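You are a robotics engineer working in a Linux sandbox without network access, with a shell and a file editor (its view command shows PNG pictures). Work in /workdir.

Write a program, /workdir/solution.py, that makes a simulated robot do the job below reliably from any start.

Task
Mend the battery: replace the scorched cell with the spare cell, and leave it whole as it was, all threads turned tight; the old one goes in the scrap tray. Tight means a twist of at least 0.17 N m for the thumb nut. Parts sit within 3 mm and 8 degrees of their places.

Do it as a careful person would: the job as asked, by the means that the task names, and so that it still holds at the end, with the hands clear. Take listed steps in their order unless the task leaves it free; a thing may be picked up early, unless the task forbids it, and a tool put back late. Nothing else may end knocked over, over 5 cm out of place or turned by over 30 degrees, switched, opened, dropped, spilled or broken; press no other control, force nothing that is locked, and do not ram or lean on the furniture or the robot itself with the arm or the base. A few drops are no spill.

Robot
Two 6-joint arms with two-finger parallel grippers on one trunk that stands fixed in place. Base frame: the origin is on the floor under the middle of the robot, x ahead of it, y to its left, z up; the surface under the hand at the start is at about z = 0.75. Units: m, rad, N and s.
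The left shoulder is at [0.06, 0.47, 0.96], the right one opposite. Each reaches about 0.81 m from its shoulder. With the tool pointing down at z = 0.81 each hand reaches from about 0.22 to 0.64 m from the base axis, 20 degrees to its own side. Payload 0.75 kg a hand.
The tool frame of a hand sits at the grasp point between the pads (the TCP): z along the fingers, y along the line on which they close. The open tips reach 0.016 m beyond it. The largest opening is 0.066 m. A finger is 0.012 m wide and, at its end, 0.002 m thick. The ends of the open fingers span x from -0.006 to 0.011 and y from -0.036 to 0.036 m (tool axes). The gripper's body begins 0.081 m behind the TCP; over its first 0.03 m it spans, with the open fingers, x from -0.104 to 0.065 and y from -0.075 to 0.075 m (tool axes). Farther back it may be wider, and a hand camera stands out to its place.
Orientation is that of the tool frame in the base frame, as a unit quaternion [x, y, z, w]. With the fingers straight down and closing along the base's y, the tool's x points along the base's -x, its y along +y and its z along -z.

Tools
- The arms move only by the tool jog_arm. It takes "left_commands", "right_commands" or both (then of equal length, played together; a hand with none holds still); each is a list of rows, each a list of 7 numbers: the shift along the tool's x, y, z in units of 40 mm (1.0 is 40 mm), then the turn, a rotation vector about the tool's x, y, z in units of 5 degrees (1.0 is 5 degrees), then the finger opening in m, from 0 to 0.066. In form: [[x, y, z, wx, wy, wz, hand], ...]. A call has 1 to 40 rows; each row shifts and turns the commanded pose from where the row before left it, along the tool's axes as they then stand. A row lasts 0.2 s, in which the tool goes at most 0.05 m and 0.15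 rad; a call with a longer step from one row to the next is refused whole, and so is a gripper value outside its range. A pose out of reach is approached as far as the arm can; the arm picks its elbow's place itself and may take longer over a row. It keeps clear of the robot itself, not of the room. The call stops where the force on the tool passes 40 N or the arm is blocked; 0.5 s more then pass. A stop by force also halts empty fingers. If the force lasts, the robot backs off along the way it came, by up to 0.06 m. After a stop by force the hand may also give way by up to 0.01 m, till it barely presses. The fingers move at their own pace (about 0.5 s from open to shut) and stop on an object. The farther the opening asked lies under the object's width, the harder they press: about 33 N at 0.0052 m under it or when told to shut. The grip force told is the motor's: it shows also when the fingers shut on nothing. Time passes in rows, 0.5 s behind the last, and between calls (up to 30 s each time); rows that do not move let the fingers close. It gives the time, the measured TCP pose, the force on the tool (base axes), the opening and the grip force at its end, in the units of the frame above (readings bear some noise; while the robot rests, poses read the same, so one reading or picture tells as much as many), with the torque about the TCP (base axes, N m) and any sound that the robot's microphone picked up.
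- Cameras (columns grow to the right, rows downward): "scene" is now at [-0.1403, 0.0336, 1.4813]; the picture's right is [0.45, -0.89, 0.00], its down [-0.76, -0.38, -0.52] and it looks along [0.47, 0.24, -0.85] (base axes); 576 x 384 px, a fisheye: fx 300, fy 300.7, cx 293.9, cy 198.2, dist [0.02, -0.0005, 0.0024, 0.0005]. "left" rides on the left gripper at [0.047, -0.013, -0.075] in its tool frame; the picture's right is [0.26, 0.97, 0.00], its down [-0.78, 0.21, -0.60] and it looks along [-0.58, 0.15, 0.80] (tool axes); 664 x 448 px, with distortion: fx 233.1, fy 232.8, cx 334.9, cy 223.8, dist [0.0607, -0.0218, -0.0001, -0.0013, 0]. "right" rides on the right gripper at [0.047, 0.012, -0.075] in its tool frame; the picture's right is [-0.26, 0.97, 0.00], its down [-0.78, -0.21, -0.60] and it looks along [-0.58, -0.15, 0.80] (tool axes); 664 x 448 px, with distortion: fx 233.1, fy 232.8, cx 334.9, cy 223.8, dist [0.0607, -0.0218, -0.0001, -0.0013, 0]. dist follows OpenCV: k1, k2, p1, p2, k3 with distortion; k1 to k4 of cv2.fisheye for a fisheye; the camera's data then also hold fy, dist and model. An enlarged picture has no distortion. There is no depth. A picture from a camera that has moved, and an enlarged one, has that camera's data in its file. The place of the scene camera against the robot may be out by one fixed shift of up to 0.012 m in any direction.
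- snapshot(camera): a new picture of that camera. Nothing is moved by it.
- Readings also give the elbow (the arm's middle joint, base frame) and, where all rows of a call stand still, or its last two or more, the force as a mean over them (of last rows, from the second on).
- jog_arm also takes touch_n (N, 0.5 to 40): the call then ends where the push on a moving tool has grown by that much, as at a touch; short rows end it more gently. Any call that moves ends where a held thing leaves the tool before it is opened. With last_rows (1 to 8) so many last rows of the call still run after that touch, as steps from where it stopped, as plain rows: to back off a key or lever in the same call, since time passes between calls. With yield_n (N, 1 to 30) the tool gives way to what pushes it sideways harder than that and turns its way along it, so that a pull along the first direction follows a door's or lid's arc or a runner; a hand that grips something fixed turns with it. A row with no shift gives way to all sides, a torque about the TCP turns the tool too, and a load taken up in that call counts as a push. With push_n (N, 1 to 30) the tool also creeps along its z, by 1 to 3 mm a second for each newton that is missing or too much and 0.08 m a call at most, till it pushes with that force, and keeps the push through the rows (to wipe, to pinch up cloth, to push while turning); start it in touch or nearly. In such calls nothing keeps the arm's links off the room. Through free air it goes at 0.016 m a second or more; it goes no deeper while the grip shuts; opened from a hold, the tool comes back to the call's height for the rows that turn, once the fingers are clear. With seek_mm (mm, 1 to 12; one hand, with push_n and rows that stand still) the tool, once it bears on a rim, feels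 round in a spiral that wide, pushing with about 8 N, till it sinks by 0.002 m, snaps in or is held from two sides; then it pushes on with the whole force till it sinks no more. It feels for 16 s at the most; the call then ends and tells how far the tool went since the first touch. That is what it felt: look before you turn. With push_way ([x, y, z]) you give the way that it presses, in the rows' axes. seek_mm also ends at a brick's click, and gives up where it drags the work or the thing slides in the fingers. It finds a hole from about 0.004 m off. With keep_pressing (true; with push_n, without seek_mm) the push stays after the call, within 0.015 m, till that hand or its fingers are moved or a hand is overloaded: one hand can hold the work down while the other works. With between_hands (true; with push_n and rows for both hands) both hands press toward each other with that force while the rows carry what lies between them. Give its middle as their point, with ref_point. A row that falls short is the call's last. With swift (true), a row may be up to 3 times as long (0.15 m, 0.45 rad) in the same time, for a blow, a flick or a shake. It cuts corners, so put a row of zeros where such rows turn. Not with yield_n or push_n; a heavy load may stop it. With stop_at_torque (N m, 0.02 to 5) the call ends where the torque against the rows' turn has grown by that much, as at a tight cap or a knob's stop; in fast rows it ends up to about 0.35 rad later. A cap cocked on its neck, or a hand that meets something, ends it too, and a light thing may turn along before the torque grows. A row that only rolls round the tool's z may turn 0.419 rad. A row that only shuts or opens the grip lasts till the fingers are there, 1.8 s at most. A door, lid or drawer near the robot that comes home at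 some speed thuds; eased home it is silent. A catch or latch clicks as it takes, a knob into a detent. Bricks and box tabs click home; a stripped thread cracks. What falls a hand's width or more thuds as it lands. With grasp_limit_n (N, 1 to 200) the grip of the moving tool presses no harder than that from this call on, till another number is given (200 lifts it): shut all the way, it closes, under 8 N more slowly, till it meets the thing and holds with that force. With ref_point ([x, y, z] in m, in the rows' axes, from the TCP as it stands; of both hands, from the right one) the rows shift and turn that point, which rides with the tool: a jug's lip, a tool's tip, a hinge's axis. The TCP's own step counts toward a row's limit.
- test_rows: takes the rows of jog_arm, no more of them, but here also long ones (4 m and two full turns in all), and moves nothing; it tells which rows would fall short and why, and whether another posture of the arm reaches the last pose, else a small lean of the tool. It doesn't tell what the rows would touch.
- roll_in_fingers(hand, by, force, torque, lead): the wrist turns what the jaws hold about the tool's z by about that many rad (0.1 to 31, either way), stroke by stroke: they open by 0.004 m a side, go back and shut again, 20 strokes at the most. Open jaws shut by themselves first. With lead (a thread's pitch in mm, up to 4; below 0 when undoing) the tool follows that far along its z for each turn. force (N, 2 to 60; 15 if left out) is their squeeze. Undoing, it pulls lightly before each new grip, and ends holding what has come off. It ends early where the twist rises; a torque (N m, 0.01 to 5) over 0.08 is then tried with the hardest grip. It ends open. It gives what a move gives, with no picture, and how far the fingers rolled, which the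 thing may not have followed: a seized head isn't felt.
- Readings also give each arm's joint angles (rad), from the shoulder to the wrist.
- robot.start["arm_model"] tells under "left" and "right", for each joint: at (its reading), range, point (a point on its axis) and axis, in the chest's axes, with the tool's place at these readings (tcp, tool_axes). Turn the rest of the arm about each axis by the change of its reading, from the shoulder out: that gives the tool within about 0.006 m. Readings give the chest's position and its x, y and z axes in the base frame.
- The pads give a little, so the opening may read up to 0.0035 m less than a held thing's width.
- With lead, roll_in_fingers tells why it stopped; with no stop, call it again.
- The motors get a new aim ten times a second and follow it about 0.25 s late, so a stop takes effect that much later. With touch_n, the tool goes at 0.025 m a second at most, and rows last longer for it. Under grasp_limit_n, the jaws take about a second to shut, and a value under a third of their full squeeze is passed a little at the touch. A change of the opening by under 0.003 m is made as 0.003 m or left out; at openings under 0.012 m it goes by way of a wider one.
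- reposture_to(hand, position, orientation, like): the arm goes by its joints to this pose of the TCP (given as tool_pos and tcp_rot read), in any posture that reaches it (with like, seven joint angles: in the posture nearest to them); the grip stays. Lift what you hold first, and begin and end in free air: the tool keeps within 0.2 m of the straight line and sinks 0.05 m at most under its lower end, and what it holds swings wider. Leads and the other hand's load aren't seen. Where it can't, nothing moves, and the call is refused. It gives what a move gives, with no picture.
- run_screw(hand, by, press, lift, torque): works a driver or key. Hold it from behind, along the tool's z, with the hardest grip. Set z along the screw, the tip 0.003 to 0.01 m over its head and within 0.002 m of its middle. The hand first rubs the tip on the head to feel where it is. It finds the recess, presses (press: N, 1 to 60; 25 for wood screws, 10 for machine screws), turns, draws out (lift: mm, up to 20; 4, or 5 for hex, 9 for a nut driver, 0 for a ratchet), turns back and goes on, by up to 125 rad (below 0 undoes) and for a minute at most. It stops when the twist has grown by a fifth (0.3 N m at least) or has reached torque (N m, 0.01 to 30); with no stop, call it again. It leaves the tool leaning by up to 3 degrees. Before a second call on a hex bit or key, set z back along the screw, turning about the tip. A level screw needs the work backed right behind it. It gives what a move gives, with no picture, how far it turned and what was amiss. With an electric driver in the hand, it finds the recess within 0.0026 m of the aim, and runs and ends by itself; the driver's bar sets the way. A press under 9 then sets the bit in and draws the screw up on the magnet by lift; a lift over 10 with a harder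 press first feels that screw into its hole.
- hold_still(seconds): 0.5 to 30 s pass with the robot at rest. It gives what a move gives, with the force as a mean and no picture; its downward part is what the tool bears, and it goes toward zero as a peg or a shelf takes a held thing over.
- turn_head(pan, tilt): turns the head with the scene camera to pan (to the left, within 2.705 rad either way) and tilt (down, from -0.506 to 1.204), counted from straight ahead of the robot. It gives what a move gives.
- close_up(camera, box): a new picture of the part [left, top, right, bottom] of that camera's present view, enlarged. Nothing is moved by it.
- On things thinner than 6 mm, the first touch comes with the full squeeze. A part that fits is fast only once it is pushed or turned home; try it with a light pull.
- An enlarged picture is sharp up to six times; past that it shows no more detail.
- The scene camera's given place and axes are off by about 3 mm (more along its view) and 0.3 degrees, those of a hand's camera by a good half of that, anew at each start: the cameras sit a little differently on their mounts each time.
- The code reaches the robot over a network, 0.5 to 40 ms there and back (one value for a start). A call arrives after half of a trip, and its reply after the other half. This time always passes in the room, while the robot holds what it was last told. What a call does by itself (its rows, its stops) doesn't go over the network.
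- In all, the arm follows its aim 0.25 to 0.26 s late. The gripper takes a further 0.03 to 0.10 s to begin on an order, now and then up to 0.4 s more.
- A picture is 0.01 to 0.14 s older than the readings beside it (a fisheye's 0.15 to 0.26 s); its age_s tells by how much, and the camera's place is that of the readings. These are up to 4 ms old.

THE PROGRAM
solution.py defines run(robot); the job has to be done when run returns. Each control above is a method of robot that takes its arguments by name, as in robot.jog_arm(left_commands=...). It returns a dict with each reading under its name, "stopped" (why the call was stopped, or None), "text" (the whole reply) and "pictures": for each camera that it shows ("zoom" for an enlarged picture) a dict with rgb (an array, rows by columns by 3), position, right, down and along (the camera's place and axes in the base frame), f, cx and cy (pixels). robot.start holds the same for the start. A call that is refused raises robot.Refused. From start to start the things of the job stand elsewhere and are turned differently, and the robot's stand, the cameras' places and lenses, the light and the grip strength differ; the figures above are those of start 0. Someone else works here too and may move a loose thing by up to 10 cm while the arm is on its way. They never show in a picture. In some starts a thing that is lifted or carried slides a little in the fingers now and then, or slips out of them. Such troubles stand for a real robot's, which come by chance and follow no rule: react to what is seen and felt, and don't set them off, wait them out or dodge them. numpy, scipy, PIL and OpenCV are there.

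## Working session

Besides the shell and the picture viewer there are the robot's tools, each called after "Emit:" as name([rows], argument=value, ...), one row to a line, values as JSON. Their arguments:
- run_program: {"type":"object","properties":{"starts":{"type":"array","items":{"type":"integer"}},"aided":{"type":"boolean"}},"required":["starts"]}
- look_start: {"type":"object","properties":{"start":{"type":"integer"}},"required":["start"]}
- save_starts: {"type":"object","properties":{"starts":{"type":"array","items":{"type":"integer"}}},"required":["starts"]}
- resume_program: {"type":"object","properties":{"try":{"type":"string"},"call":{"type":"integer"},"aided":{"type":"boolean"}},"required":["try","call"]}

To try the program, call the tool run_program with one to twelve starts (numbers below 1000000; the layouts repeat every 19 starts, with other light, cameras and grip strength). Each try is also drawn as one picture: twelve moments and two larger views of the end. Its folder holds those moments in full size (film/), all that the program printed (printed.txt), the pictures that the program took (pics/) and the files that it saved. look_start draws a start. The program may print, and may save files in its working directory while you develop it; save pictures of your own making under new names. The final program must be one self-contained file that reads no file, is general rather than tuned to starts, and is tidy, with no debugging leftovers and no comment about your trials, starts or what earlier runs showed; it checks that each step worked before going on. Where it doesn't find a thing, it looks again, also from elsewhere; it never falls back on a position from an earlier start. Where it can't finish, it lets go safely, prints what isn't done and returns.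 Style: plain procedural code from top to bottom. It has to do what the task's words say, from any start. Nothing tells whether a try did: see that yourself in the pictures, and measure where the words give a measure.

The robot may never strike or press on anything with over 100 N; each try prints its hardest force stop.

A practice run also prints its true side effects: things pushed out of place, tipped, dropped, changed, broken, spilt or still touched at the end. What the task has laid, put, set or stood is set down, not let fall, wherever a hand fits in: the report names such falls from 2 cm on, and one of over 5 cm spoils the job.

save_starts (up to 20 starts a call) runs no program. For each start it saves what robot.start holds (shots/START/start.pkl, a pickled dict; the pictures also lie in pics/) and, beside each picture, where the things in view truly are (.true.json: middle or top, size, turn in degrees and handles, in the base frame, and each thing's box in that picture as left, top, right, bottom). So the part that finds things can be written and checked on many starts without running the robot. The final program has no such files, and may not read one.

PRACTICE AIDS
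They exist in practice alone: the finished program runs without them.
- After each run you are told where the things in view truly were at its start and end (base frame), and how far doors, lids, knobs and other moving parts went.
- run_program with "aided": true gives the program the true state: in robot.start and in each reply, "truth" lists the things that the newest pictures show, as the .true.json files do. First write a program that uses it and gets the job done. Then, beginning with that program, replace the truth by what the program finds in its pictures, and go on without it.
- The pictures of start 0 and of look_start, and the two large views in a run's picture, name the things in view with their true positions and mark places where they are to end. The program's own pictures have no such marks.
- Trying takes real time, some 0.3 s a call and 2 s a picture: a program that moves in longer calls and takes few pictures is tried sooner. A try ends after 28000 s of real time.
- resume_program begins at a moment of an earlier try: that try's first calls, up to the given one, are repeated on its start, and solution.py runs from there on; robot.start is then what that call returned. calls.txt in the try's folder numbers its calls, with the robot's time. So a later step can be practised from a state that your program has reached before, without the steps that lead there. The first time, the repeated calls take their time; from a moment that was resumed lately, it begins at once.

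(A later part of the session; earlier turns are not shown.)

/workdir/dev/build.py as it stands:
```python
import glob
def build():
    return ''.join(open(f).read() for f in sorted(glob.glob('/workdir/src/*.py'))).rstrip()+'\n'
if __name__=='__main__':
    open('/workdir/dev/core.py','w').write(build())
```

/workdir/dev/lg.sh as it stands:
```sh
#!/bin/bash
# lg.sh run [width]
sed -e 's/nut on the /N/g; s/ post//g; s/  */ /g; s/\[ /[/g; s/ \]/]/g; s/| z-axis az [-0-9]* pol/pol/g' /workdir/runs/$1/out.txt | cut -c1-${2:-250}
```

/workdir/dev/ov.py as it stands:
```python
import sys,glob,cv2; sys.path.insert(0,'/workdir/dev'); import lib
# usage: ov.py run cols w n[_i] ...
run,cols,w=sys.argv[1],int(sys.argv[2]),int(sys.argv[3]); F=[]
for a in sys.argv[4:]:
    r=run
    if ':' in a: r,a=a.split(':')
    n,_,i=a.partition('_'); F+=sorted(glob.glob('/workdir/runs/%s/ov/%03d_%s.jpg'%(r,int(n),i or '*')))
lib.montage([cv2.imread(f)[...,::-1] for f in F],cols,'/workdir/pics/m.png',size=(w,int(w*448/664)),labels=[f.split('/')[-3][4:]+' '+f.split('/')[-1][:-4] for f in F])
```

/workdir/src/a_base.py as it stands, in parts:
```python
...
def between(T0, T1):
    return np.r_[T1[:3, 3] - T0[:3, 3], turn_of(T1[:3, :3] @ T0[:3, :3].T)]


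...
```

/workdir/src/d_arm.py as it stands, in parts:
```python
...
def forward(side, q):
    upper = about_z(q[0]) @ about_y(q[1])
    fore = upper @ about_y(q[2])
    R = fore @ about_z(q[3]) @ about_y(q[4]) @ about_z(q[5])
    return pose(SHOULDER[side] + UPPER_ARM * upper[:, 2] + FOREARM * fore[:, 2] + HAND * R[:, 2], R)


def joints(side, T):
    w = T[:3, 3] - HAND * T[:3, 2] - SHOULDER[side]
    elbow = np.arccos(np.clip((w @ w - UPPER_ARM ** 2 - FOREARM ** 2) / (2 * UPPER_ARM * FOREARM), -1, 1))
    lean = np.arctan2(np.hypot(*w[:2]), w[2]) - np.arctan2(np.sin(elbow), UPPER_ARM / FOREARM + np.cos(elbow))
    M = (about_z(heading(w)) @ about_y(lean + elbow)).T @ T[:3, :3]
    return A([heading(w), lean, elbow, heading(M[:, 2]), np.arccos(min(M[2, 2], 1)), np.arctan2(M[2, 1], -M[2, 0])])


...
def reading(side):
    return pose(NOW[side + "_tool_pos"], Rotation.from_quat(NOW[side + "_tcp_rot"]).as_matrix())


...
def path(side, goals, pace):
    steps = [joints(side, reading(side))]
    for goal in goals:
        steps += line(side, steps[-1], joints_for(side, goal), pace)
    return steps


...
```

```bash
cd /workdir; sed -i 's/s\/  \*\/ \/g;/s\/  *\/ \/g; s\/^ \/\/;/' dev/lg.sh; dev/lg.sh 015_start1 260 | grep -v "grip\|File" | sed -n '5,200p'
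```

```text
6 7.3 guess#2 tray True (338.2 277.7 750.0 pol 0.0, x az 102.4) tray 46/46
7 7.3 guess#3 spare cell True (261.1 -58.1 788.5 pol 0.0, x az 0.5) spare 124/149
7 7.3 travel left (271.4 90.1 956.0 yaw -60 lean -0 q [-61 28 76 0 76 -1])
8 12.4 move left 5 miss [1.77 1.22 -3.5 0.3 -0.17 0.16] F [-3.7 8.3 -1.] Tz 0.00 gap 65.9 
9 12.4 look#4 left d [-9.95 -0.43 1.37 -1.83 1.64 2.27] err [-9.95 -0.43 1.37 -1.83 1.64 2.27] mat 224/233 holder 290/386 board 7/46 cover 66/84 Nred 55/55 Nblack 66/67 tray 23/23 spare 57/63
9 12.4 travel left (256.6 332.3 1090.0 yaw -35 lean -0 q [-36 -10 95 2 95 2])
10 16.9 move left 5 miss [0.45 0.83 1.57 -0.6 -0.2 -0.17] F [3.2 -2.7 -1.7] Tz -0.06 gap 65.9 
10 16.9 travel right (271.4 -59.9 956.0 yaw 60 lean -0 q [63 33 68 0 78 3])
11 21.5 move right 5 miss [-2.13 2.72 0. -0.24 -0.27 -0.1] F [1.2 1.4 3.5] Tz -0.00 gap 65.9 
12 21.5 look#5 right d [-5.44 -5.15 0.77 -1.15 0.92 1.91] err [-5.44 -5.15 0.77 -1.15 0.92 1.91] mat 223/229 holder 359/526 board 14/69 cover 55/65 Nred 55/57 Nblack 50/50 tray 38/38 spare 61/90
12 21.5 CHECKPOINT found calls 12
12 21.5 ROOM Nred left [0. -219.43 104.57]
12 21.5 travel right (256.6 -332.3 1090.0 yaw 35 lean -0 q [35 -11 95 0 94 2])
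13 27.6 move right 5 miss [-2.44 -1.61 -0.13 0.36 0.32 0.15] F [6.1 4.8 4.4] Tz 0.03 gap 65.9 
13 27.6 travel left (342.2 28.2 901.5 yaw 141 lean -0 q [-57 51 50 2 80 164])
14 34.7 move left 5 miss [-1.84 -1.2 -2.53 0.49 -0.03 -0.04] F [-7.5 12.8 -2.] Tz -0.01 gap 65.9 
15 34.7 look#6 left d [-0.99 -0.34 0.27 0.16 0.21 -0.04] err [-10.94 -0.77 1.64 -1.66 1.85 2.23] holder[-0.86 -0.59 0. -0. -0. 0.01] Nred[-0.18 0.16 -0.18 -0.02 -0.01 0.01] mat 174/174 holder 57/57 board 53/120 cover 73/78 Nred 61/61 spare 122/149
16 36.0 move left 1 miss [-2.57 -1.72 1.81 0.23 -0.03 -0.19] F [7.3 -12.2 -1.3] Tz -0.00 gap 40.1 
18 36.0 look#7 left d [0.26 0.23 0.23 -0.08 0.19 -0.1] err [-10.68 -0.53 1.87 -1.73 2.04 2.13] holder[0.04 0.12 0. -0. -0. 0.12] Nred[-0.18 0.06 -0.63 0.01 0.01 0.02] mat 121/121 holder 57/57 board 47/120 cover 97/101 Nred 101/115 spare 121/148
19 38.5 move left 2 miss [-0.69 0.14 -2.43 0.01 0.09 -0.07] F [0. -0.5 3.6] Tz 0.01 gap 40.1 {'pace': 0.008}
21 38.5 look#8 left d [-0.08 -0.24 -0.27 -0.01 -0.16 0.25] err [-10.76 -0.78 1.6 -1.75 1.88 2.37] holder[0.02 -0.11 0. 0. 0. -0.12] Nred[-0.12 0.11 0.33 0. 0. 0.02] mat 104/104 holder 72/74 board 52/115 cover 69/73 Nred 90/112 spare 43/60
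22 39.8 move left 1 miss [-0.56 1.1 0.78 0.29 0.07 0.28] F [-0.9 0.9 -5.3] Tz -0.00 gap 40.1 {'pace': 0.01}
23 40.8 move left 1 miss [0.04 -1.2 0.88 -0.23 -0.01 -0.22] F [-4.3 5.2 1.4] Tz 0.02 gap 40.1 {'pace': 0.01}
24 41.7 move left 1 miss [0.04 -0.4 0.28 -0.08 0.06 -0.08] F [5.7 -8.6 -0.7] Tz 0.01 gap 40.1 {'pace': 0.01}
27 47.1 sweep 0 -219 -> 105 miss [0.34 0.1 1.28 0.21 -0.08 -0.18] F [3.8 -6. 3.3] Tz 0.02 gap 23.4 h -0.5 pack (341.3 -60.4 756.0 pol 0.0, x az -0.0) 
29 51.5 sweep 0 105 -> -219 miss [-0.44 -0.87 -0.22 -0.15 -0.15 0.59] F [1.7 -0.4 -0.8] Tz 0.03 gap 40.5 h 0.4 pack (341.3 -60.4 756.0 pol 0.0, x az -0.0) 
31 51.5 look#9 left d [0.01 0.28 0.05 -0.03 0.08 -0.09] err [-10.76 -0.5 1.65 -1.78 1.96 2.29] holder[0.02 0.13 0. -0. 0. 0.04] Nred[-0.15 0.23 0.26 0.01 -0.05 0.01] mat 107/107 holder 75/76 board 50/115 cover 70/73 Nred 93/110 spare 44/61
33 56.4 sweep 0 -219 -> 105 miss [0.07 -0.54 0.17 -0.09 -0.37 -0.25] F [0.5 -2.8 0.3] Tz 0.03 gap 23.8 h 0.7 pack (341.3 -60.3 756.0 pol 0.0, x az 0.0) 
35 60.9 sweep 0 105 -> -219 miss [-0.99 -0.41 -0.63 -0.3 -0.04 0.15] F [1.9 -2.1 -0.8] Tz -0.05 gap 39.7 h 1.6 pack (341.3 -60.3 756.0 pol 0.0, x az 0.0) 
37 60.9 look#10 left d [0.01 -0.32 -0.02 0.11 -0.07 0.08] err [-10.74 -0.82 1.63 -1.67 1.89 2.36] holder[-0.06 -0.02 0. 0. 0. -0.04] Nred[-0.16 0.18 0.02 0.01 -0.04 0.02] mat 108/108 holder 74/76 board 56/114 cover 68/71 Nred 88/111 spare 51/69
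39 65.8 sweep 0 -219 -> 105 miss [-0.01 -0.09 0.22 -0.01 -0.27 -0.34] F [-0.2 0.7 -1.1] Tz 0.05 gap 23.6 h 1.6 pack (341.3 -60.3 756.0 pol 0.0, x az -0.0) 
41 70.3 sweep 0 105 -> -219 miss [-0.48 -1.01 -1.28 -0.34 -0.18 0.08] F [2.4 -3.1 0.5] Tz 0.02 gap 39.5 h 2.5 pack (341.3 -60.3 756.0 pol 0.0, x az -0.0) 
43 70.3 look#11 left d [-0.11 0.35 -0.02 -0.01 0.01 -0.01] err [-10.86 -0.46 1.61 -1.68 1.89 2.36] holder[0.13 0.35 0. -0. 0. -0.02] Nred[-0.13 0.24 -0.01 0.01 -0.04 0.02] mat 107/107 holder 74/76 board 50/114 cover 65/70 Nred 95/114 spare 51/71
45 75.1 sweep 0 -219 -> 105 miss [-0.42 -0.25 -0.49 -0.02 -0.27 -0.35] F [-3.8 8.7 -0.1] Tz 0.11 gap 23.2 h 2.5 pack (341.4 -60.0 756.0 pol 0.0, x az -0.1) 
47 79.6 sweep 0 105 -> -219 miss [-0.25 -1.4 -1.09 -0.3 -0.42 0.44] F [-1.5 2.1 -0.7] Tz 0.01 gap 40.3 h 3.4 pack (341.4 -60.0 756.0 pol 0.0, x az -0.1) 
49 79.6 look#12 left d [-0.05 0.12 -0.01 -0.05 0.05 0.] err [-10.9 -0.34 1.59 -1.73 1.95 2.36] holder[-0.27 0.29 -0. -0. -0. 0.13] Nred[-0.15 0.22 -0.13 0.01 -0.04 0.02] mat 108/108 holder 78/78 board 45/114 cover 59/69 Nred 98/117 spare 48/65
50 81.0 move left 1 miss [-0.07 -0.89 0.83 -0.15 -0.08 0.07] F [-0.8 0.5 -2.9] Tz -0.01 gap 40.3 {'pace': 0.01}
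53 86.4 sweep 0 -219 -> 105 miss [0.23 -1.19 1.73 -0.04 -0.37 -0.18] F [5.6 -8.4 3.7] Tz 0.03 gap 23.4 h 3.3 pack (341.1 -59.7 756.0 pol 0.0, x az 0.1) 
55 90.6 sweep 0 105 -> -219 miss [-0.33 -0.67 -0.37 -0.14 -0.44 0.58] F [4.6 -5.9 0.5] Tz 0.03 gap 40.3 h 4.2 pack (341.1 -59.7 756.0 pol 0.0, x az 0.1) 
57 90.6 look#13 left d [0.22 -0.15 0.11 -0.02 0.03 -0.08] err [-10.68 -0.49 1.7 -1.75 1.98 2.28] holder[0.06 0.06 0. 0. 0. -0.02] Nred[-0.17 0.22 -0.02 -0. -0.04 0.02] mat 109/109 holder 78/78 board 48/114 cover 63/71 Nred 98/116 spare 49/70
59 95.5 sweep 0 -219 -> 105 miss [-0.13 -0.6 0.56 -0.16 -0.27 -0.1] F [-1.4 2.1 0.2] Tz 0.00 gap 23.8 h 4.1 pack (341.2 -59.6 756.0 pol 0.0, x az 0.1) 
61 100.0 sweep 0 105 -> -219 miss [-0.41 -0.58 0.3 -0.23 -0.26 0.5] F [2.5 -1.8 -0.5] Tz -0.03 gap 39.7 h 5.0 pack (341.2 -59.6 756.0 pol 0.0, x az 0.1) 
63 100.0 look#14 left d [0.05 -0.01 -0.06 0.03 0.02 0.13] err [-10.64 -0.5 1.64 -1.73 2. 2.42] holder[0.08 0.09 0. -0. 0. 0.07] Nred[-0.29 0.33 -0.21 -0.03 -0.06 0.02] mat 104/112 holder 77/77 board 49/114 cover 66/72 Nred 100/116 spare 55/75
65 104.8 sweep 0 -219 -> 105 miss [0.37 -0.92 1.15 -0.04 -0.32 -0.13] F [-1.6 4.3 0.1] Tz 0.01 gap 23.8 h 4.8 pack (341.3 -59.5 756.0 pol 0.0, x az 0.1) 
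65 104.8 CHECKPOINT loose0 calls 65
67 106.7 move left 1 miss [-0.8 0.9 0.6 0.19 -0.13 0.25] F [-1.1 1.2 -5.4] Tz -0.01 gap 39.7 
67 106.7 PLAN Nred 80 left from (341.1 28.5 866.5 yaw -60 lean -0 q [-58 52 54 3 74 4]) to mat (352.0 92.0 776.5 yaw -60 lean -0 q [-52 52 74 3 54 8]) True cpu 4.0
67 106.7 travel left (341.1 28.5 906.5 yaw -60 lean -0 q [-58 50 50 3 80 4])
68 117.3 move left 5 miss [0.27 -0.68 -2.86 -0.05 0.1 0.15] F [-1.1 1.8 1.7] Tz -0.07 gap 65.7 
69 117.3 look#15 left d [-0.81 -0.13 1.04 -0.08 -0.75 -0.35] err [-11.45 -0.63 2.68 -1.82 1.25 2.05] holder[-0.42 -0.2 -0. -0. -0. -0.23] Nred[-0.1 0.03 -0.71 -0.02 -0.01 0.01] mat 60/62 holder 79/90 board 43/87 cover 59/61 Nred 61/61 spare 40/47
70 118.5 move left 1 miss [-0.75 -1.15 1.79 -0.06 -0.54 0.02] F [-1.9 2.6 1.4] Tz -0.01 gap 39.7 
72 118.5 look#16 left d [0.32 -0.29 -1.04 -0.03 0.14 -0.17] err [-11.13 -0.92 1.64 -1.85 1.4 1.89] holder[-0.34 -0.27 -0. -0. -0. -0.34] Nred[-0.01 0.02 0. -0.01 -0.02 0.01] mat 64/69 holder 123/180 cover 48/48 Nred 121/121 spare 38/47
73 120.6 move left 2 miss [-1.1 0.6 -1.46 -0.01 -0.02 -0.23] F [1.8 -2.6 2.5] Tz 0.05 gap 39.7 {'pace': 0.008}
75 120.6 look#17 left d [0.79 0.29 0.19 0.1 0.14 0.5] err [-10.33 -0.63 1.82 -1.76 1.53 2.39] holder[0.57 0.8 0. 0. 0. 0.17] Nred[0.05 0.04 0.71 -0. -0.01 -0.] mat 69/69 holder 88/136 cover 34/36 Nred 111/114
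76 121.8 move left 1 miss [-0.16 -0.96 3.02 -0.29 -0.07 -0.31] F [6.9 -10.2 -0.3] Tz -0.00 gap 39.7 {'pace': 0.01}
77 122.8 move left 1 miss [-0.46 0.64 -1.78 0.18 0.07 0.1] F [1.5 -1.5 2.9] Tz 0.03 gap 39.7 {'pace': 0.01}
78 123.7 move left 1 miss [0.04 0.24 -0.88 -0.12 0.24 -0.06] F [4.1 -6.2 -3.5] Tz -0.01 gap 39.7 {'pace': 0.01}
81 127.5 move left 1 miss [0.4 0. -2.5 0.1 -0.06 -0.] F [-0.3 1.2 -4.2] Tz -0.01 gap 23.4 {'pace': 0.008, 'touching': True}
83 127.5 look#18 left d [-0.86 -0.16 -0.02 -0.04 -0.29 -0.27] err [-11.19 -0.79 1.81 -1.8 1.25 2.12] holder[-0.12 -0.44 0. -0. -0. 0.13] Nred[-0.97 0.02 -0.04 0.03 0.87 -0.03] mat 72/73 holder 95/140 cover 19/19 Nred 55/57 spare 25/48
83 127.5 travel left (351.4 93.0 801.1 yaw -60 lean -1 q [-52 49 74 2 57 9])
84 130.5 move left 5 miss [0.13 -0.13 -0.55 0.02 0.38 0.3] F [0.4 -1.4 2.4] Tz -0.02 gap 23.4 
85 130.5 look#19 left d [1.12 0.17 0.08 -0.13 -0.26 0.89] err [-10.07 -0.63 1.89 -1.95 0.97 3.] holder[-0.85 -3.29 0. 0. -0. -0.79] Nred[-0.27 -0.05 0.53 -0.11 -0.35 -0.04] mat 90/90 holder 6/8 Nred 28/28
86 131.8 move left 1 miss [0.65 1.15 -2. 0.25 0. -0.11] F [1.8 -1.6 3.1] Tz -0.02 gap 23.4 {'pace': 0.01}
87 132.7 move left 1 miss [-0.75 -0.65 1.5 -0.16 -0.03 0.05] F [5.5 -7.2 -4.3] Tz 0.02 gap 23.4 {'pace': 0.01}
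89 132.7 look#20 left d [0.14 0.13 0.39 0.1 -0.02 -0.01] err [-9.93 -0.5 2.27 -1.85 0.95 2.99] holder[0.53 -1.79 0. 0. -0. 0.32] Nred[0.06 0.05 -0.41 0.14 -0.81 0.01] mat 86/86 holder 7/10 Nred 37/57
90 134.1 move left 1 miss [-0.3 0.94 2.18 0.1 -0.05 0.02] F [-8.2 11.4 7.8] Tz -0.02 gap 23.4 {'pace': 0.005, 'touching': True}
92 134.1 look#21 left d [-0.15 0.01 -0.33 -0.01 -0.01 0.08] err [-10.08 -0.48 1.94 -1.87 0.94 3.07] holder[0.16 -0.33 0. 0. -0. 0.06] Nred[0.07 -0. -0.08 0.01 0.26 -0.] mat 83/83 holder 5/8 Nred 27/57
92 134.1 Traceback (most recent call last):
try: f(Spy(robot))
~^^^^^^^^^^^^
core.bring(name,lambda:core.aside(name)); checkpoint('nut%d'%k)
~~~~~~~~~~^^^^^^^^^^^^^^^^^^^^^^^^^^^^^^
set_down(side, name, base, seat)
~~~~~~~~^^^^^^^^^^^^^^^^^^^^^^^^
check(side, name, CLOSE, zoom=[0], also=[base])
~~~~~^^^^^^^^^^^^^^^^^^^^^^^^^^^^^^^^^^^^^^^^^^
raise Mishap(f"the {name} is not where it was thought to be")
core.Mishap: the Nred is not where it was thought to be

92 134.1 END real 287 cpu 13
```

```bash
cd /workdir; tail -1 runs/015_start10/out.txt; tail -1 runs/015_start17/out.txt; dev/lg.sh 015_start17 | grep "look#" | tail -2; dev/lg.sh 015_start10 | grep "look#\|guess" | sed -n '4,9p;$p' | cut -c1-200;  dev/lg.sh 015_start10 | grep "sweep" | sed 's/pol 0.0, //; s/756.0//' | cut -c1-170; a=$(ls runs/015_start17/ov | tail -1 | cut -c1-3); b=$(ls runs/015_start10/ov | tail -1| cut -c1-3); python3 dev/ov.py 015_start1 3 600 21 15 015_start17:$a 015_start10:${b}_1
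```

```text
 141  315.2 END real 728 cpu 11
  39   71.2 END real 141 cpu 5
28 50.1 look#9 right d [-0.32 -0.26 -0.18 0.02 -0.02 0.14] err [-0.25 14.9 0.32 -1.46 -1.66 2.31] holder[0.32 -0.27 0. -0. -0. 0.16] Nred[0.01 0.09 0.12 -0.03 -0.06 -0.] mat 44/44 holder 539/594 first 3/31 second 11/15 third 0/12 fourth 8/11 cover 67
39 71.2 look#10 right d [0.07 0.07 -0.11 -0.04 0.04 -0.07] err [-0.18 14.97 0.21 -1.5 -1.62 2.24] holder[0.11 0.11 0. -0. -0. -0.02] Nred[-0.06 0.14 0.08 0.01 -0.1 -0.] mat 44/45 holder 531/583 first 4/28 second 11/14 third 0/13 fourth 8/11 cover 67/
7 7.1 guess#3 spare cell False (0.0 0.0 9000.0 pol 0.0, x az 0.0) 
10 7.1 guess#4 spare cell False (0.0 0.0 9000.0 pol 0.0, x az 0.0) 
12 12.8 look#5 right d [-0.09 6.9 3.22 3.03 2.02 1.03] err [-0.09 6.9 3.22 3.03 2.02 1.03] mat 223/226 holder 293/531 board 10/52 cover 64/75 Nred 29/52 Nblack 47/54
13 12.8 guess#6 spare cell True (467.7 159.2 759.0 pol 90.0, x az 95.7) spare 83/113
16 22.2 look#7 left d [3.21 8.29 4.5 -0.3 1.76 4.03] err [3.21 8.29 4.5 -0.3 1.76 4.03] mat 228/233 holder 263/295 board 22/45 cover 66/70 Nred 56/56 Nblack 67/68 tray 12/12 spare 82/145
19 31.0 look#8 right d [-0.19 -0.2 -0.72 0.05 0.22 -0.14] err [-0.28 6.7 2.5 3.09 2.24 0.89] mat 122/129 holder 315/537 board 7/90 cover 59/71 Nred 31/57 Nblack 52/52 spare 9/15
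141 315.2 look#26 right d [0.2 0.31 -0.21 -0.13 -0.09 0.06] err [-3.61 2.96 -0.45 1.75 1.89 0.87] holder[-1.59 0.09 0. -0. 0. 1.02] Nred[0.16 0.03 1.77 0.01 0.02 0.] mat 81/82 holder 391/548 first 0/9
31 49.2 sweep -20 -11 -> 115 miss [-3.1 -1.2 -5.44 -0.66 0.41 -0.04] F [-16.1 -14.7 0.1] Tz 0.00 gap 23.3 h 0.1 pack (451.3 -105.2  x az -0.4) 
33 57.5 sweep -20 115 -> -11 miss [-0.63 1.3 0.81 0.06 -0.26 0.38] F [-8.3 -13.5 -0.1] Tz 0.03 gap 40.5 h 0.5 pack (451.3 -105.2  x az -0.4) 
38 67.0 sweep -20 -11 -> 115 miss [-1.56 -1.66 -1.78 -0.59 0.47 -0.55] F [-17.9 -17.7 0.7] Tz 0.04 gap 23.3 h 0.4 pack (450.7 -104.5  x az -0.2) 
40 75.3 sweep -20 115 -> -11 miss [0.22 0.62 0.77 -0.02 0.14 -0.02] F [-8.8 -13.9 -1.3] Tz -0.02 gap 40.3 h 0.8 pack (450.7 -104.5  x az -0.2) 
45 85.0 sweep -20 -11 -> 115 miss [-2.01 -2.3 -5.22 -0.73 0.49 -0.4] F [-17.1 -16.1 0.8] Tz 0.01 gap 23.5 h 0.7 pack (450.5 -104.0  x az -0.7) 
47 93.2 sweep -20 115 -> -11 miss [-0.97 0.78 -1.47 -0.08 0.08 -0.08] F [-9.1 -14.6 0.4] Tz 0.02 gap 40.5 h 1.1 pack (450.5 -104.0  x az -0.7) 
53 103.7 sweep -20 -11 -> 115 miss [-2.11 -2.51 -6.29 -0.96 0.49 -0.08] F [-16.1 -15. 0.8] Tz 0.00 gap 23.8 h 1.1 pack (450.4 -103.8  x az -0.7) 
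55 112.8 sweep -20 115 -> -11 miss [-0.35 0.53 -0.64 0.27 0.01 -0.05] F [-8.8 -13.8 0.1] Tz -0.03 gap 39.8 h 1.4 pack (450.4 -103.8  x az -0.7) 
60 122.3 sweep -20 -11 -> 115 miss [-1.52 -2.67 -5.68 -0.75 0.49 -0.23] F [-15.7 -14.2 0.1] Tz 0.10 gap 23.8 h 1.2 pack (450.5 -103.5  x az -0.8) 
62 131.4 sweep -20 115 -> -11 miss [0.36 -0.22 -0.53 -0.29 0.22 -0.02] F [-9. -14.6 -0.6] Tz -0.01 gap 39.8 h 1.6 pack (450.5 -103.5  x az -0.8) 
67 140.9 sweep -20 -11 -> 115 miss [-2.36 -2.15 -6.31 -0.89 0.51 -0.34] F [-17.1 -15.8 0.4] Tz 0.02 gap 23.5 h 1.8 pack (450.6 -104.0  x az -0.7) 
69 148.9 sweep -20 115 -> -11 miss [-0.33 0.77 -0.26 -0.03 -0.16 0.25] F [-8.5 -14.7 -1.5] Tz 0.03 gap 39.6 h 2.2 pack (450.6 -104.0  x az -0.7) 
74 158.5 sweep -20 -11 -> 115 miss [-2.87 -2.48 -8.15 -1.26 0.71 -0.28] F [-16.8 -15.4 0.4] Tz 0.06 gap 23.3 h 2.1 pack (450.6 -103.5  x az -0.8) 
76 167.1 sweep -20 115 -> -11 miss [-0.31 0.65 -0.5 -0.16 0.06 -0.2] F [-9.3 -15.5 -0.6] Tz -0.05 gap 40.3 h 2.4 pack (450.6 -103.5  x az -0.8) 
81 176.7 sweep -20 -11 -> 115 miss [-3.48 -2.43 -8.55 -0.96 0.68 -0.48] F [-17.2 -15.6 -0.1] Tz 0.04 gap 23.3 h 2.3 pack (450.0 -103.4  x az -0.5) 
83 184.9 sweep -20 115 -> -11 miss [-0.41 0.8 -0.6 0.09 -0.22 -0.07] F [-8.6 -14.5 -0.1] Tz -0.04 gap 40.5 h 2.7 pack (450.0 -103.4  x az -0.5) 
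88 194.4 sweep -20 -11 -> 115 miss [-3.08 -1.33 -4.79 -0.56 0.61 -0.26] F [-17.8 -16.1 0.4] Tz 0.02 gap 23.5 h 2.8 pack (449.3 -103.6  x az -0.2) 
90 202.6 sweep -20 115 -> -11 miss [-0.25 0.38 -0.24 0.04 -0.16 0.12] F [-9. -13.6 -0.3] Tz 0.01 gap 39.6 h 3.1 pack (449.3 -103.6  x az -0.2) 
95 212.2 sweep -20 -11 -> 115 miss [-2.8 -1.94 -5.42 -0.49 0.49 -0.34] F [-14.5 -12. 0.1] Tz 0.05 gap 23.8 h 3.2 pack (448.3 -103.2  x az -0.2) 
97 220.4 sweep -20 115 -> -11 miss [-0.31 -0.32 -1.57 -0.01 0.33 -0.08] F [-8.2 -13.8 -0.3] Tz -0.01 gap 39.8 h 3.5 pack (448.3 -103.2  x az -0.2) 
106 233.9 sweep -20 -11 -> 115 miss [-1.29 -1.71 -4.29 -0.32 0.69 -0.11] F [-17.7 -16.9 0.] Tz 0.12 gap 23.8 h 3.5 pack (448.3 -103.1  x az -0.1) 
108 242.1 sweep -20 115 -> -11 miss [1.34 1.81 -0.64 -0.12 0.11 0.36] F [-9.3 -14.3 -1.1] Tz -0.03 gap 39.8 h 3.8 pack (448.3 -103.1  x az -0.1) 
114 252.4 sweep -20 -11 -> 115 miss [-4.14 0.3 -5.45 -0.7 0.79 -0.23] F [-18.2 -16.5 0.5] Tz 0.11 gap 23.3 h 3.9 pack (448.4 -102.9  x az -0.4) 
116 260.4 sweep -20 115 -> -11 miss [1.66 1.65 1.2 0.23 -0.01 0.22] F [-8.9 -14.4 -1.1] Tz -0.03 gap 40.5 h 4.3 pack (448.4 -102.9  x az -0.4) 
122 270.7 sweep -20 -11 -> 115 miss [-2.25 -1.72 -5.22 -0.77 0.21 -0.41] F [-17.9 -15.9 -0.8] Tz 0.05 gap 23.3 h 4.4 pack (447.2 -102.5  x az 0.0) 
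124 278.9 sweep -20 115 -> -11 miss [0.99 0.7 0.03 -0.05 -0.02 -0.03] F [-10.4 -14.6 -0.8] Tz 0.00 gap 40.3 h 4.8 pack (447.2 -102.5  x az 0.0) 
129 288.4 sweep -20 -11 -> 115 miss [-4.07 -1.33 -7.08 -0.87 0.83 -0.17] F [-16.8 -14.6 -0.3] Tz 0.06 gap 23.3 h 4.7 pack (446.8 -102.1  x az -0.3) 
131 296.5 sweep -20 115 -> -11 miss [1.57 0.03 -0.68 0.06 -0.07 -0.02] F [-8.8 -14.1 0.4] Tz -0.03 gap 40.5 h 5.0 pack (446.8 -102.1  x az -0.3) 
137 306.9 sweep -20 -11 -> 115 miss [-1.91 1.06 -0.1 -0.14 -0.38 -0.34] F [-13.5 -10.8 -0.8] Tz -0.02 gap 23.8 h 4.9 pack (445.9 -101.9  x az 0.2) 
139 315.2 sweep -20 115 -> -11 miss [-1.12 0.78 -0.27 -0.01 -0.21 0.19] F [-9.7 -14.1 0.2] Tz -0.01 gap 39.8 h 5.0 pack (445.9 -101.9  x az 0.2) 
```

View /workdir/pics/m.png

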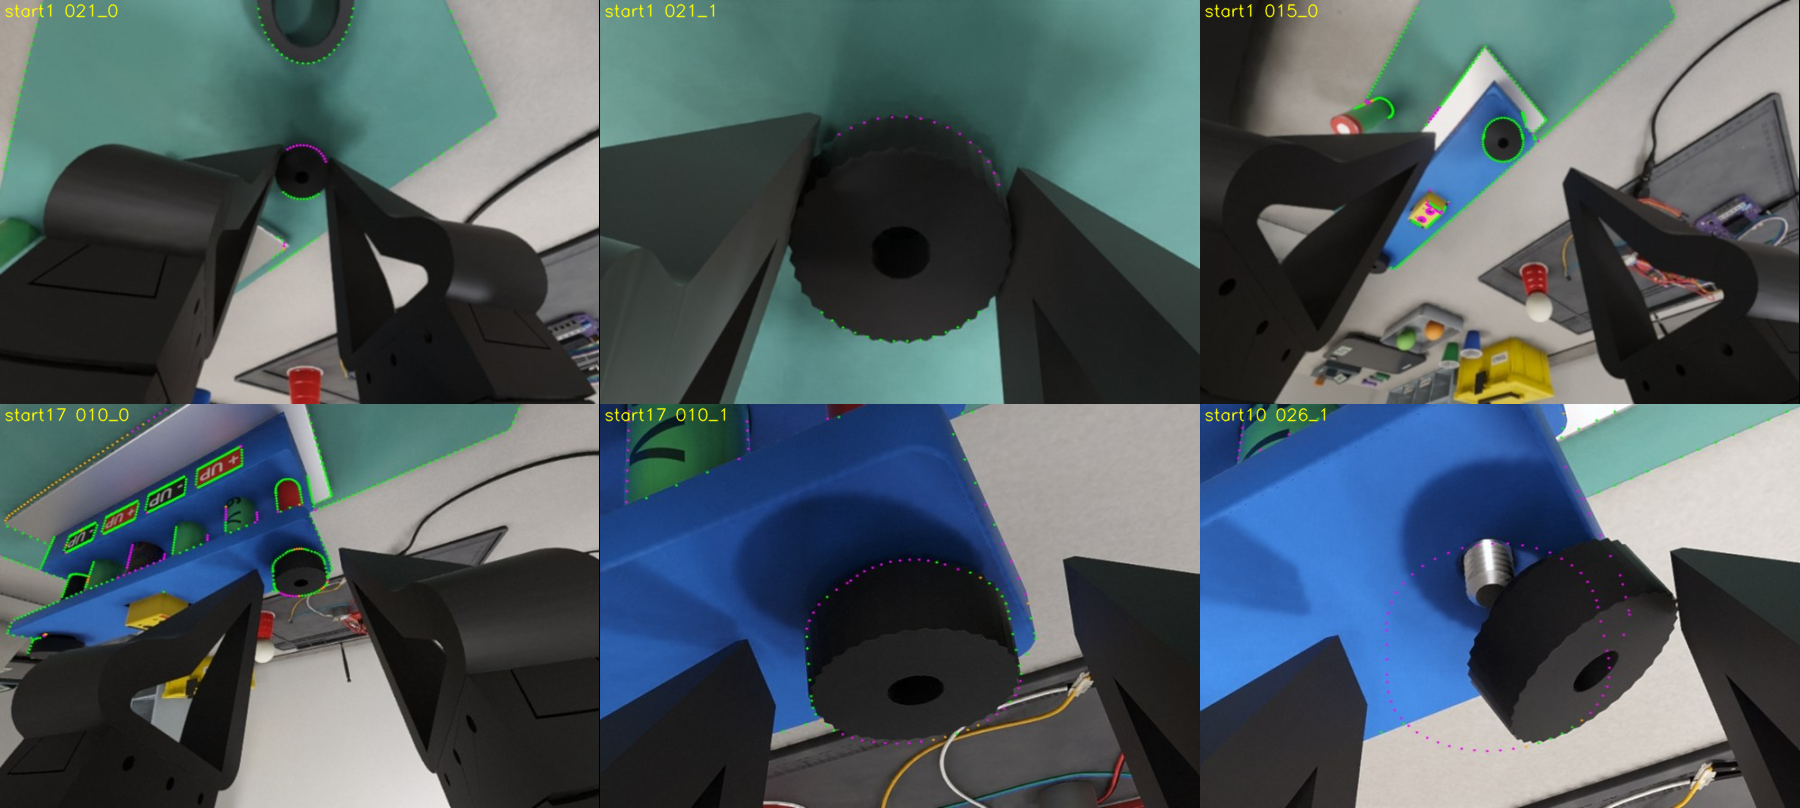

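```bash
cd /workdir; cat > dev/errfit.py <<'E'
import sys,glob; sys.path.insert(0,'/workdir/dev')
from dbg import *
def data(run,side):
    D=[]
    for f in sorted(glob.glob(f'/workdir/runs/{run}/ov/*.pkl')):
        d=pickle.load(open(f,'rb'))
        if d['tag']!=side: continue
        NOW.update(d['now']); R=reading(side); D.append((joints(side,R),R,d['world'][side]['T'],f[-7:-4]))
    return D
def jac(side,q):
    T=forward(side,q); return A([between(T,forward(side,q+1e-6*e))/1e-6 for e in np.eye(6)]).T
if __name__=='__main__':
  for run in sys.argv[1:]:
    for side in SIDES:
        D=data(run,side)
        if len(D)<3: continue
        E=A([between(R,T) for q,R,T,n in D]); J=[np.c_[jac(side,q),np.eye(6)[:,:3]] for q,R,T,n in D]
        w=1/A([1*MM]*3+[0.3*DEG]*3); P=np.diag(1/A([2*DEG]*6+[8*MM]*3))
        x=np.linalg.lstsq(np.r_[np.concatenate([j*w[:,None] for j in J]),P],np.r_[(E*w).ravel(),np.zeros(9)],rcond=None)[0]
        print(run,side,'dq',x[:6]/DEG,'shift',x[6:]/MM); last=None
        for (q,R,T,n),e,j in zip(D,E,J):
            if last is None or np.abs(q-last).max()>5*DEG: print('  ',n,np.round(q/DEG).astype(int),'const',(e-E.mean(0))/U,'joint',(e-j@x)/U)
            last=q
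E
python3 dev/errfit.py 014_start12 014_start7 015_start1 015_start10 015_start17 | sed 's/  */ /g'
```

```text
014_start12 right dq [ 0.9 -0.72 0.31 -1.75 1.07 -0.21] shift [ 5.04 2.39 -1.55]
 004 [61 30 74 -1 76 1] const [ 0.94 -1.83 -0.09 0.43 -0.19 0.08] joint [-0.05 -0.65 -0.55 0.28 -0.02 0.06]
 010 [47 30 79 -1 41 5] const [-1.71 3.69 0.63 -0.89 0.33 -0.18] joint [ 0.21 1.31 1.36 -0.77 0.16 -0.35]
014_start12 left dq [ 1.28 0.1 -0.94 -2.44 0.75 -1.72] shift [-4.14 0.08 -5.49]
 012 [-67 42 60 -4 49 10] const [ 2.89 0.39 1.83 0.49 0.77 -0.34] joint [-0.5 -0.29 1.2 0.19 -0.1 -0.03]
 014 [-56 16 93 3 69 6] const [-1.33 -1.75 -0.6 0.17 -0.4 0.22] joint [ 0.85 -0.29 -0.28 0.08 -0.13 -0.06]
 017 [-40 36 64 2 80 -6] const [-1.55 1.36 -1.23 -0.66 -0.37 0.12] joint [-0.42 0.58 -1.01 -0.26 0.32 0.21]
014_start7 left dq [ 0.71 0.33 -0.3 -3.06 -0.44 3.02] shift [-5.97 6.43 0.08]
 005 [-54 32 76 -4 43 8] const [ 0.23 1.11 2.93 0.82 -0.44 0.48] joint [-0.66 -0.23 1.88 0.03 -0.17 -0.19]
 006 [-45 55 36 2 59 -1] const [ 1.34 0.75 -0.3 0.51 0.19 -0.32] joint [ 1.07 -0.91 -0.15 -0.2 0.43 -0.09]
 007 [-34 17 91 2 71 -6] const [-0.47 -1.98 -0.75 -0.44 0.2 -0.07] joint [ 0.65 0.14 -0.71 0.06 -0.03 -0.31]
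 009 [-24 44 51 3 85 4] const [-1.09 0.12 -1.89 -0.89 0.05 -0.09] joint [-1.15 1.1 -1.01 -0.05 0.17 0.36]
015_start1 left dq [ 0.15 -0.28 0.41 -2.47 -0.68 -1.51] shift [-5.3 3.65 1.61]
 004 [-61 28 77 0 75 -1] const [ 0.7 0.18 -0.41 -0.05 0.03 -0.12] joint [ 1.42 -0.2 -0.25 -0.18 -0.16 -0.03]
 006 [-58 51 50 3 80 164] const [-0.29 -0.17 -0.15 0.12 0.24 -0.16] joint [-0.02 0.02 -0.04 0.14 0.15 0.15]
 008 [-58 53 55 3 73 163] const [-0.11 -0.18 -0.18 0.03 0.27 -0.01] joint [-0.01 -0.17 -0.16 0.03 0.22 0.01]
 015 [-57 50 50 3 80 4] const [-0.8 -0.03 0.89 -0.04 -0.36 -0.33] joint [-0.56 0.17 0.97 -0. -0.46 -0.02]
 017 [-57 52 54 2 74 5] const [ 0.32 -0.03 0.04 0.02 -0.08 0.01] joint [ 0.43 0.05 0.02 0.02 -0.13 0.07]
 018 [-57 50 50 2 80 5] const [-0.54 -0.19 0.02 -0.02 -0.36 -0.27] joint [-0.32 0.05 0.04 0.01 -0.46 0.03]
 019 [-52 49 74 2 57 9] const [ 0.58 -0.03 0.1 -0.17 -0.64 0.61] joint [-0.33 -0.21 -0.1 -0.2 -0.3 0.02]
015_start10 right dq [-0.24 1.06 -2.31 2.93 0.21 -1.67] shift [-0.34 -5.12 0.9 ]
 005 [51 43 52 0 84 6] const [2.17 3.04 3.57 1.07 0.09 0.23] joint [ 1.16 0.48 -0.41 0.38 0.44 -0.13]
 008 [50 39 60 -4 82 6] const [1.98 2.83 2.84 1.13 0.31 0.08] joint [ 0.47 -0.19 -0.69 0.48 0.61 -0.07]
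 009 [ 56 62 32 -22 80 70] const [ 0.46 -1.07 -0.28 0.05 0.22 0.23] joint [ 0.87 -0.71 0.3 0.12 0.12 0.02]
 011 [ 56 63 37 -22 74 73] const [ 0.88 0.57 -0.44 -0.08 0.01 -0.04] joint [ 0.89 0.87 -0.01 0.01 -0. 0.04]
015_start17 right dq [ 0.75 1.17 -1.84 -1.76 0.28 -1.45] shift [-1.33 8.16 -0.07]
 005 [45 48 44 0 88 0] const [ 1.99 -0.81 -1.31 0.5 0.24 0.03] joint [ 0.06 0.59 0.21 0.14 0.18 -0.09]
 006 [ 53 64 29 -26 75 68] const [-0.43 -1.18 0.8 -0.03 0.08 -0.04] joint [ 0.14 -1.05 0.39 0.04 0.06 0.12]
 008 [ 53 65 35 -27 68 71] const [-0.17 1.05 0.2 -0.14 -0.08 0.01] joint [ 0.16 0.61 -0.06 -0.08 -0.09 -0.04]
```

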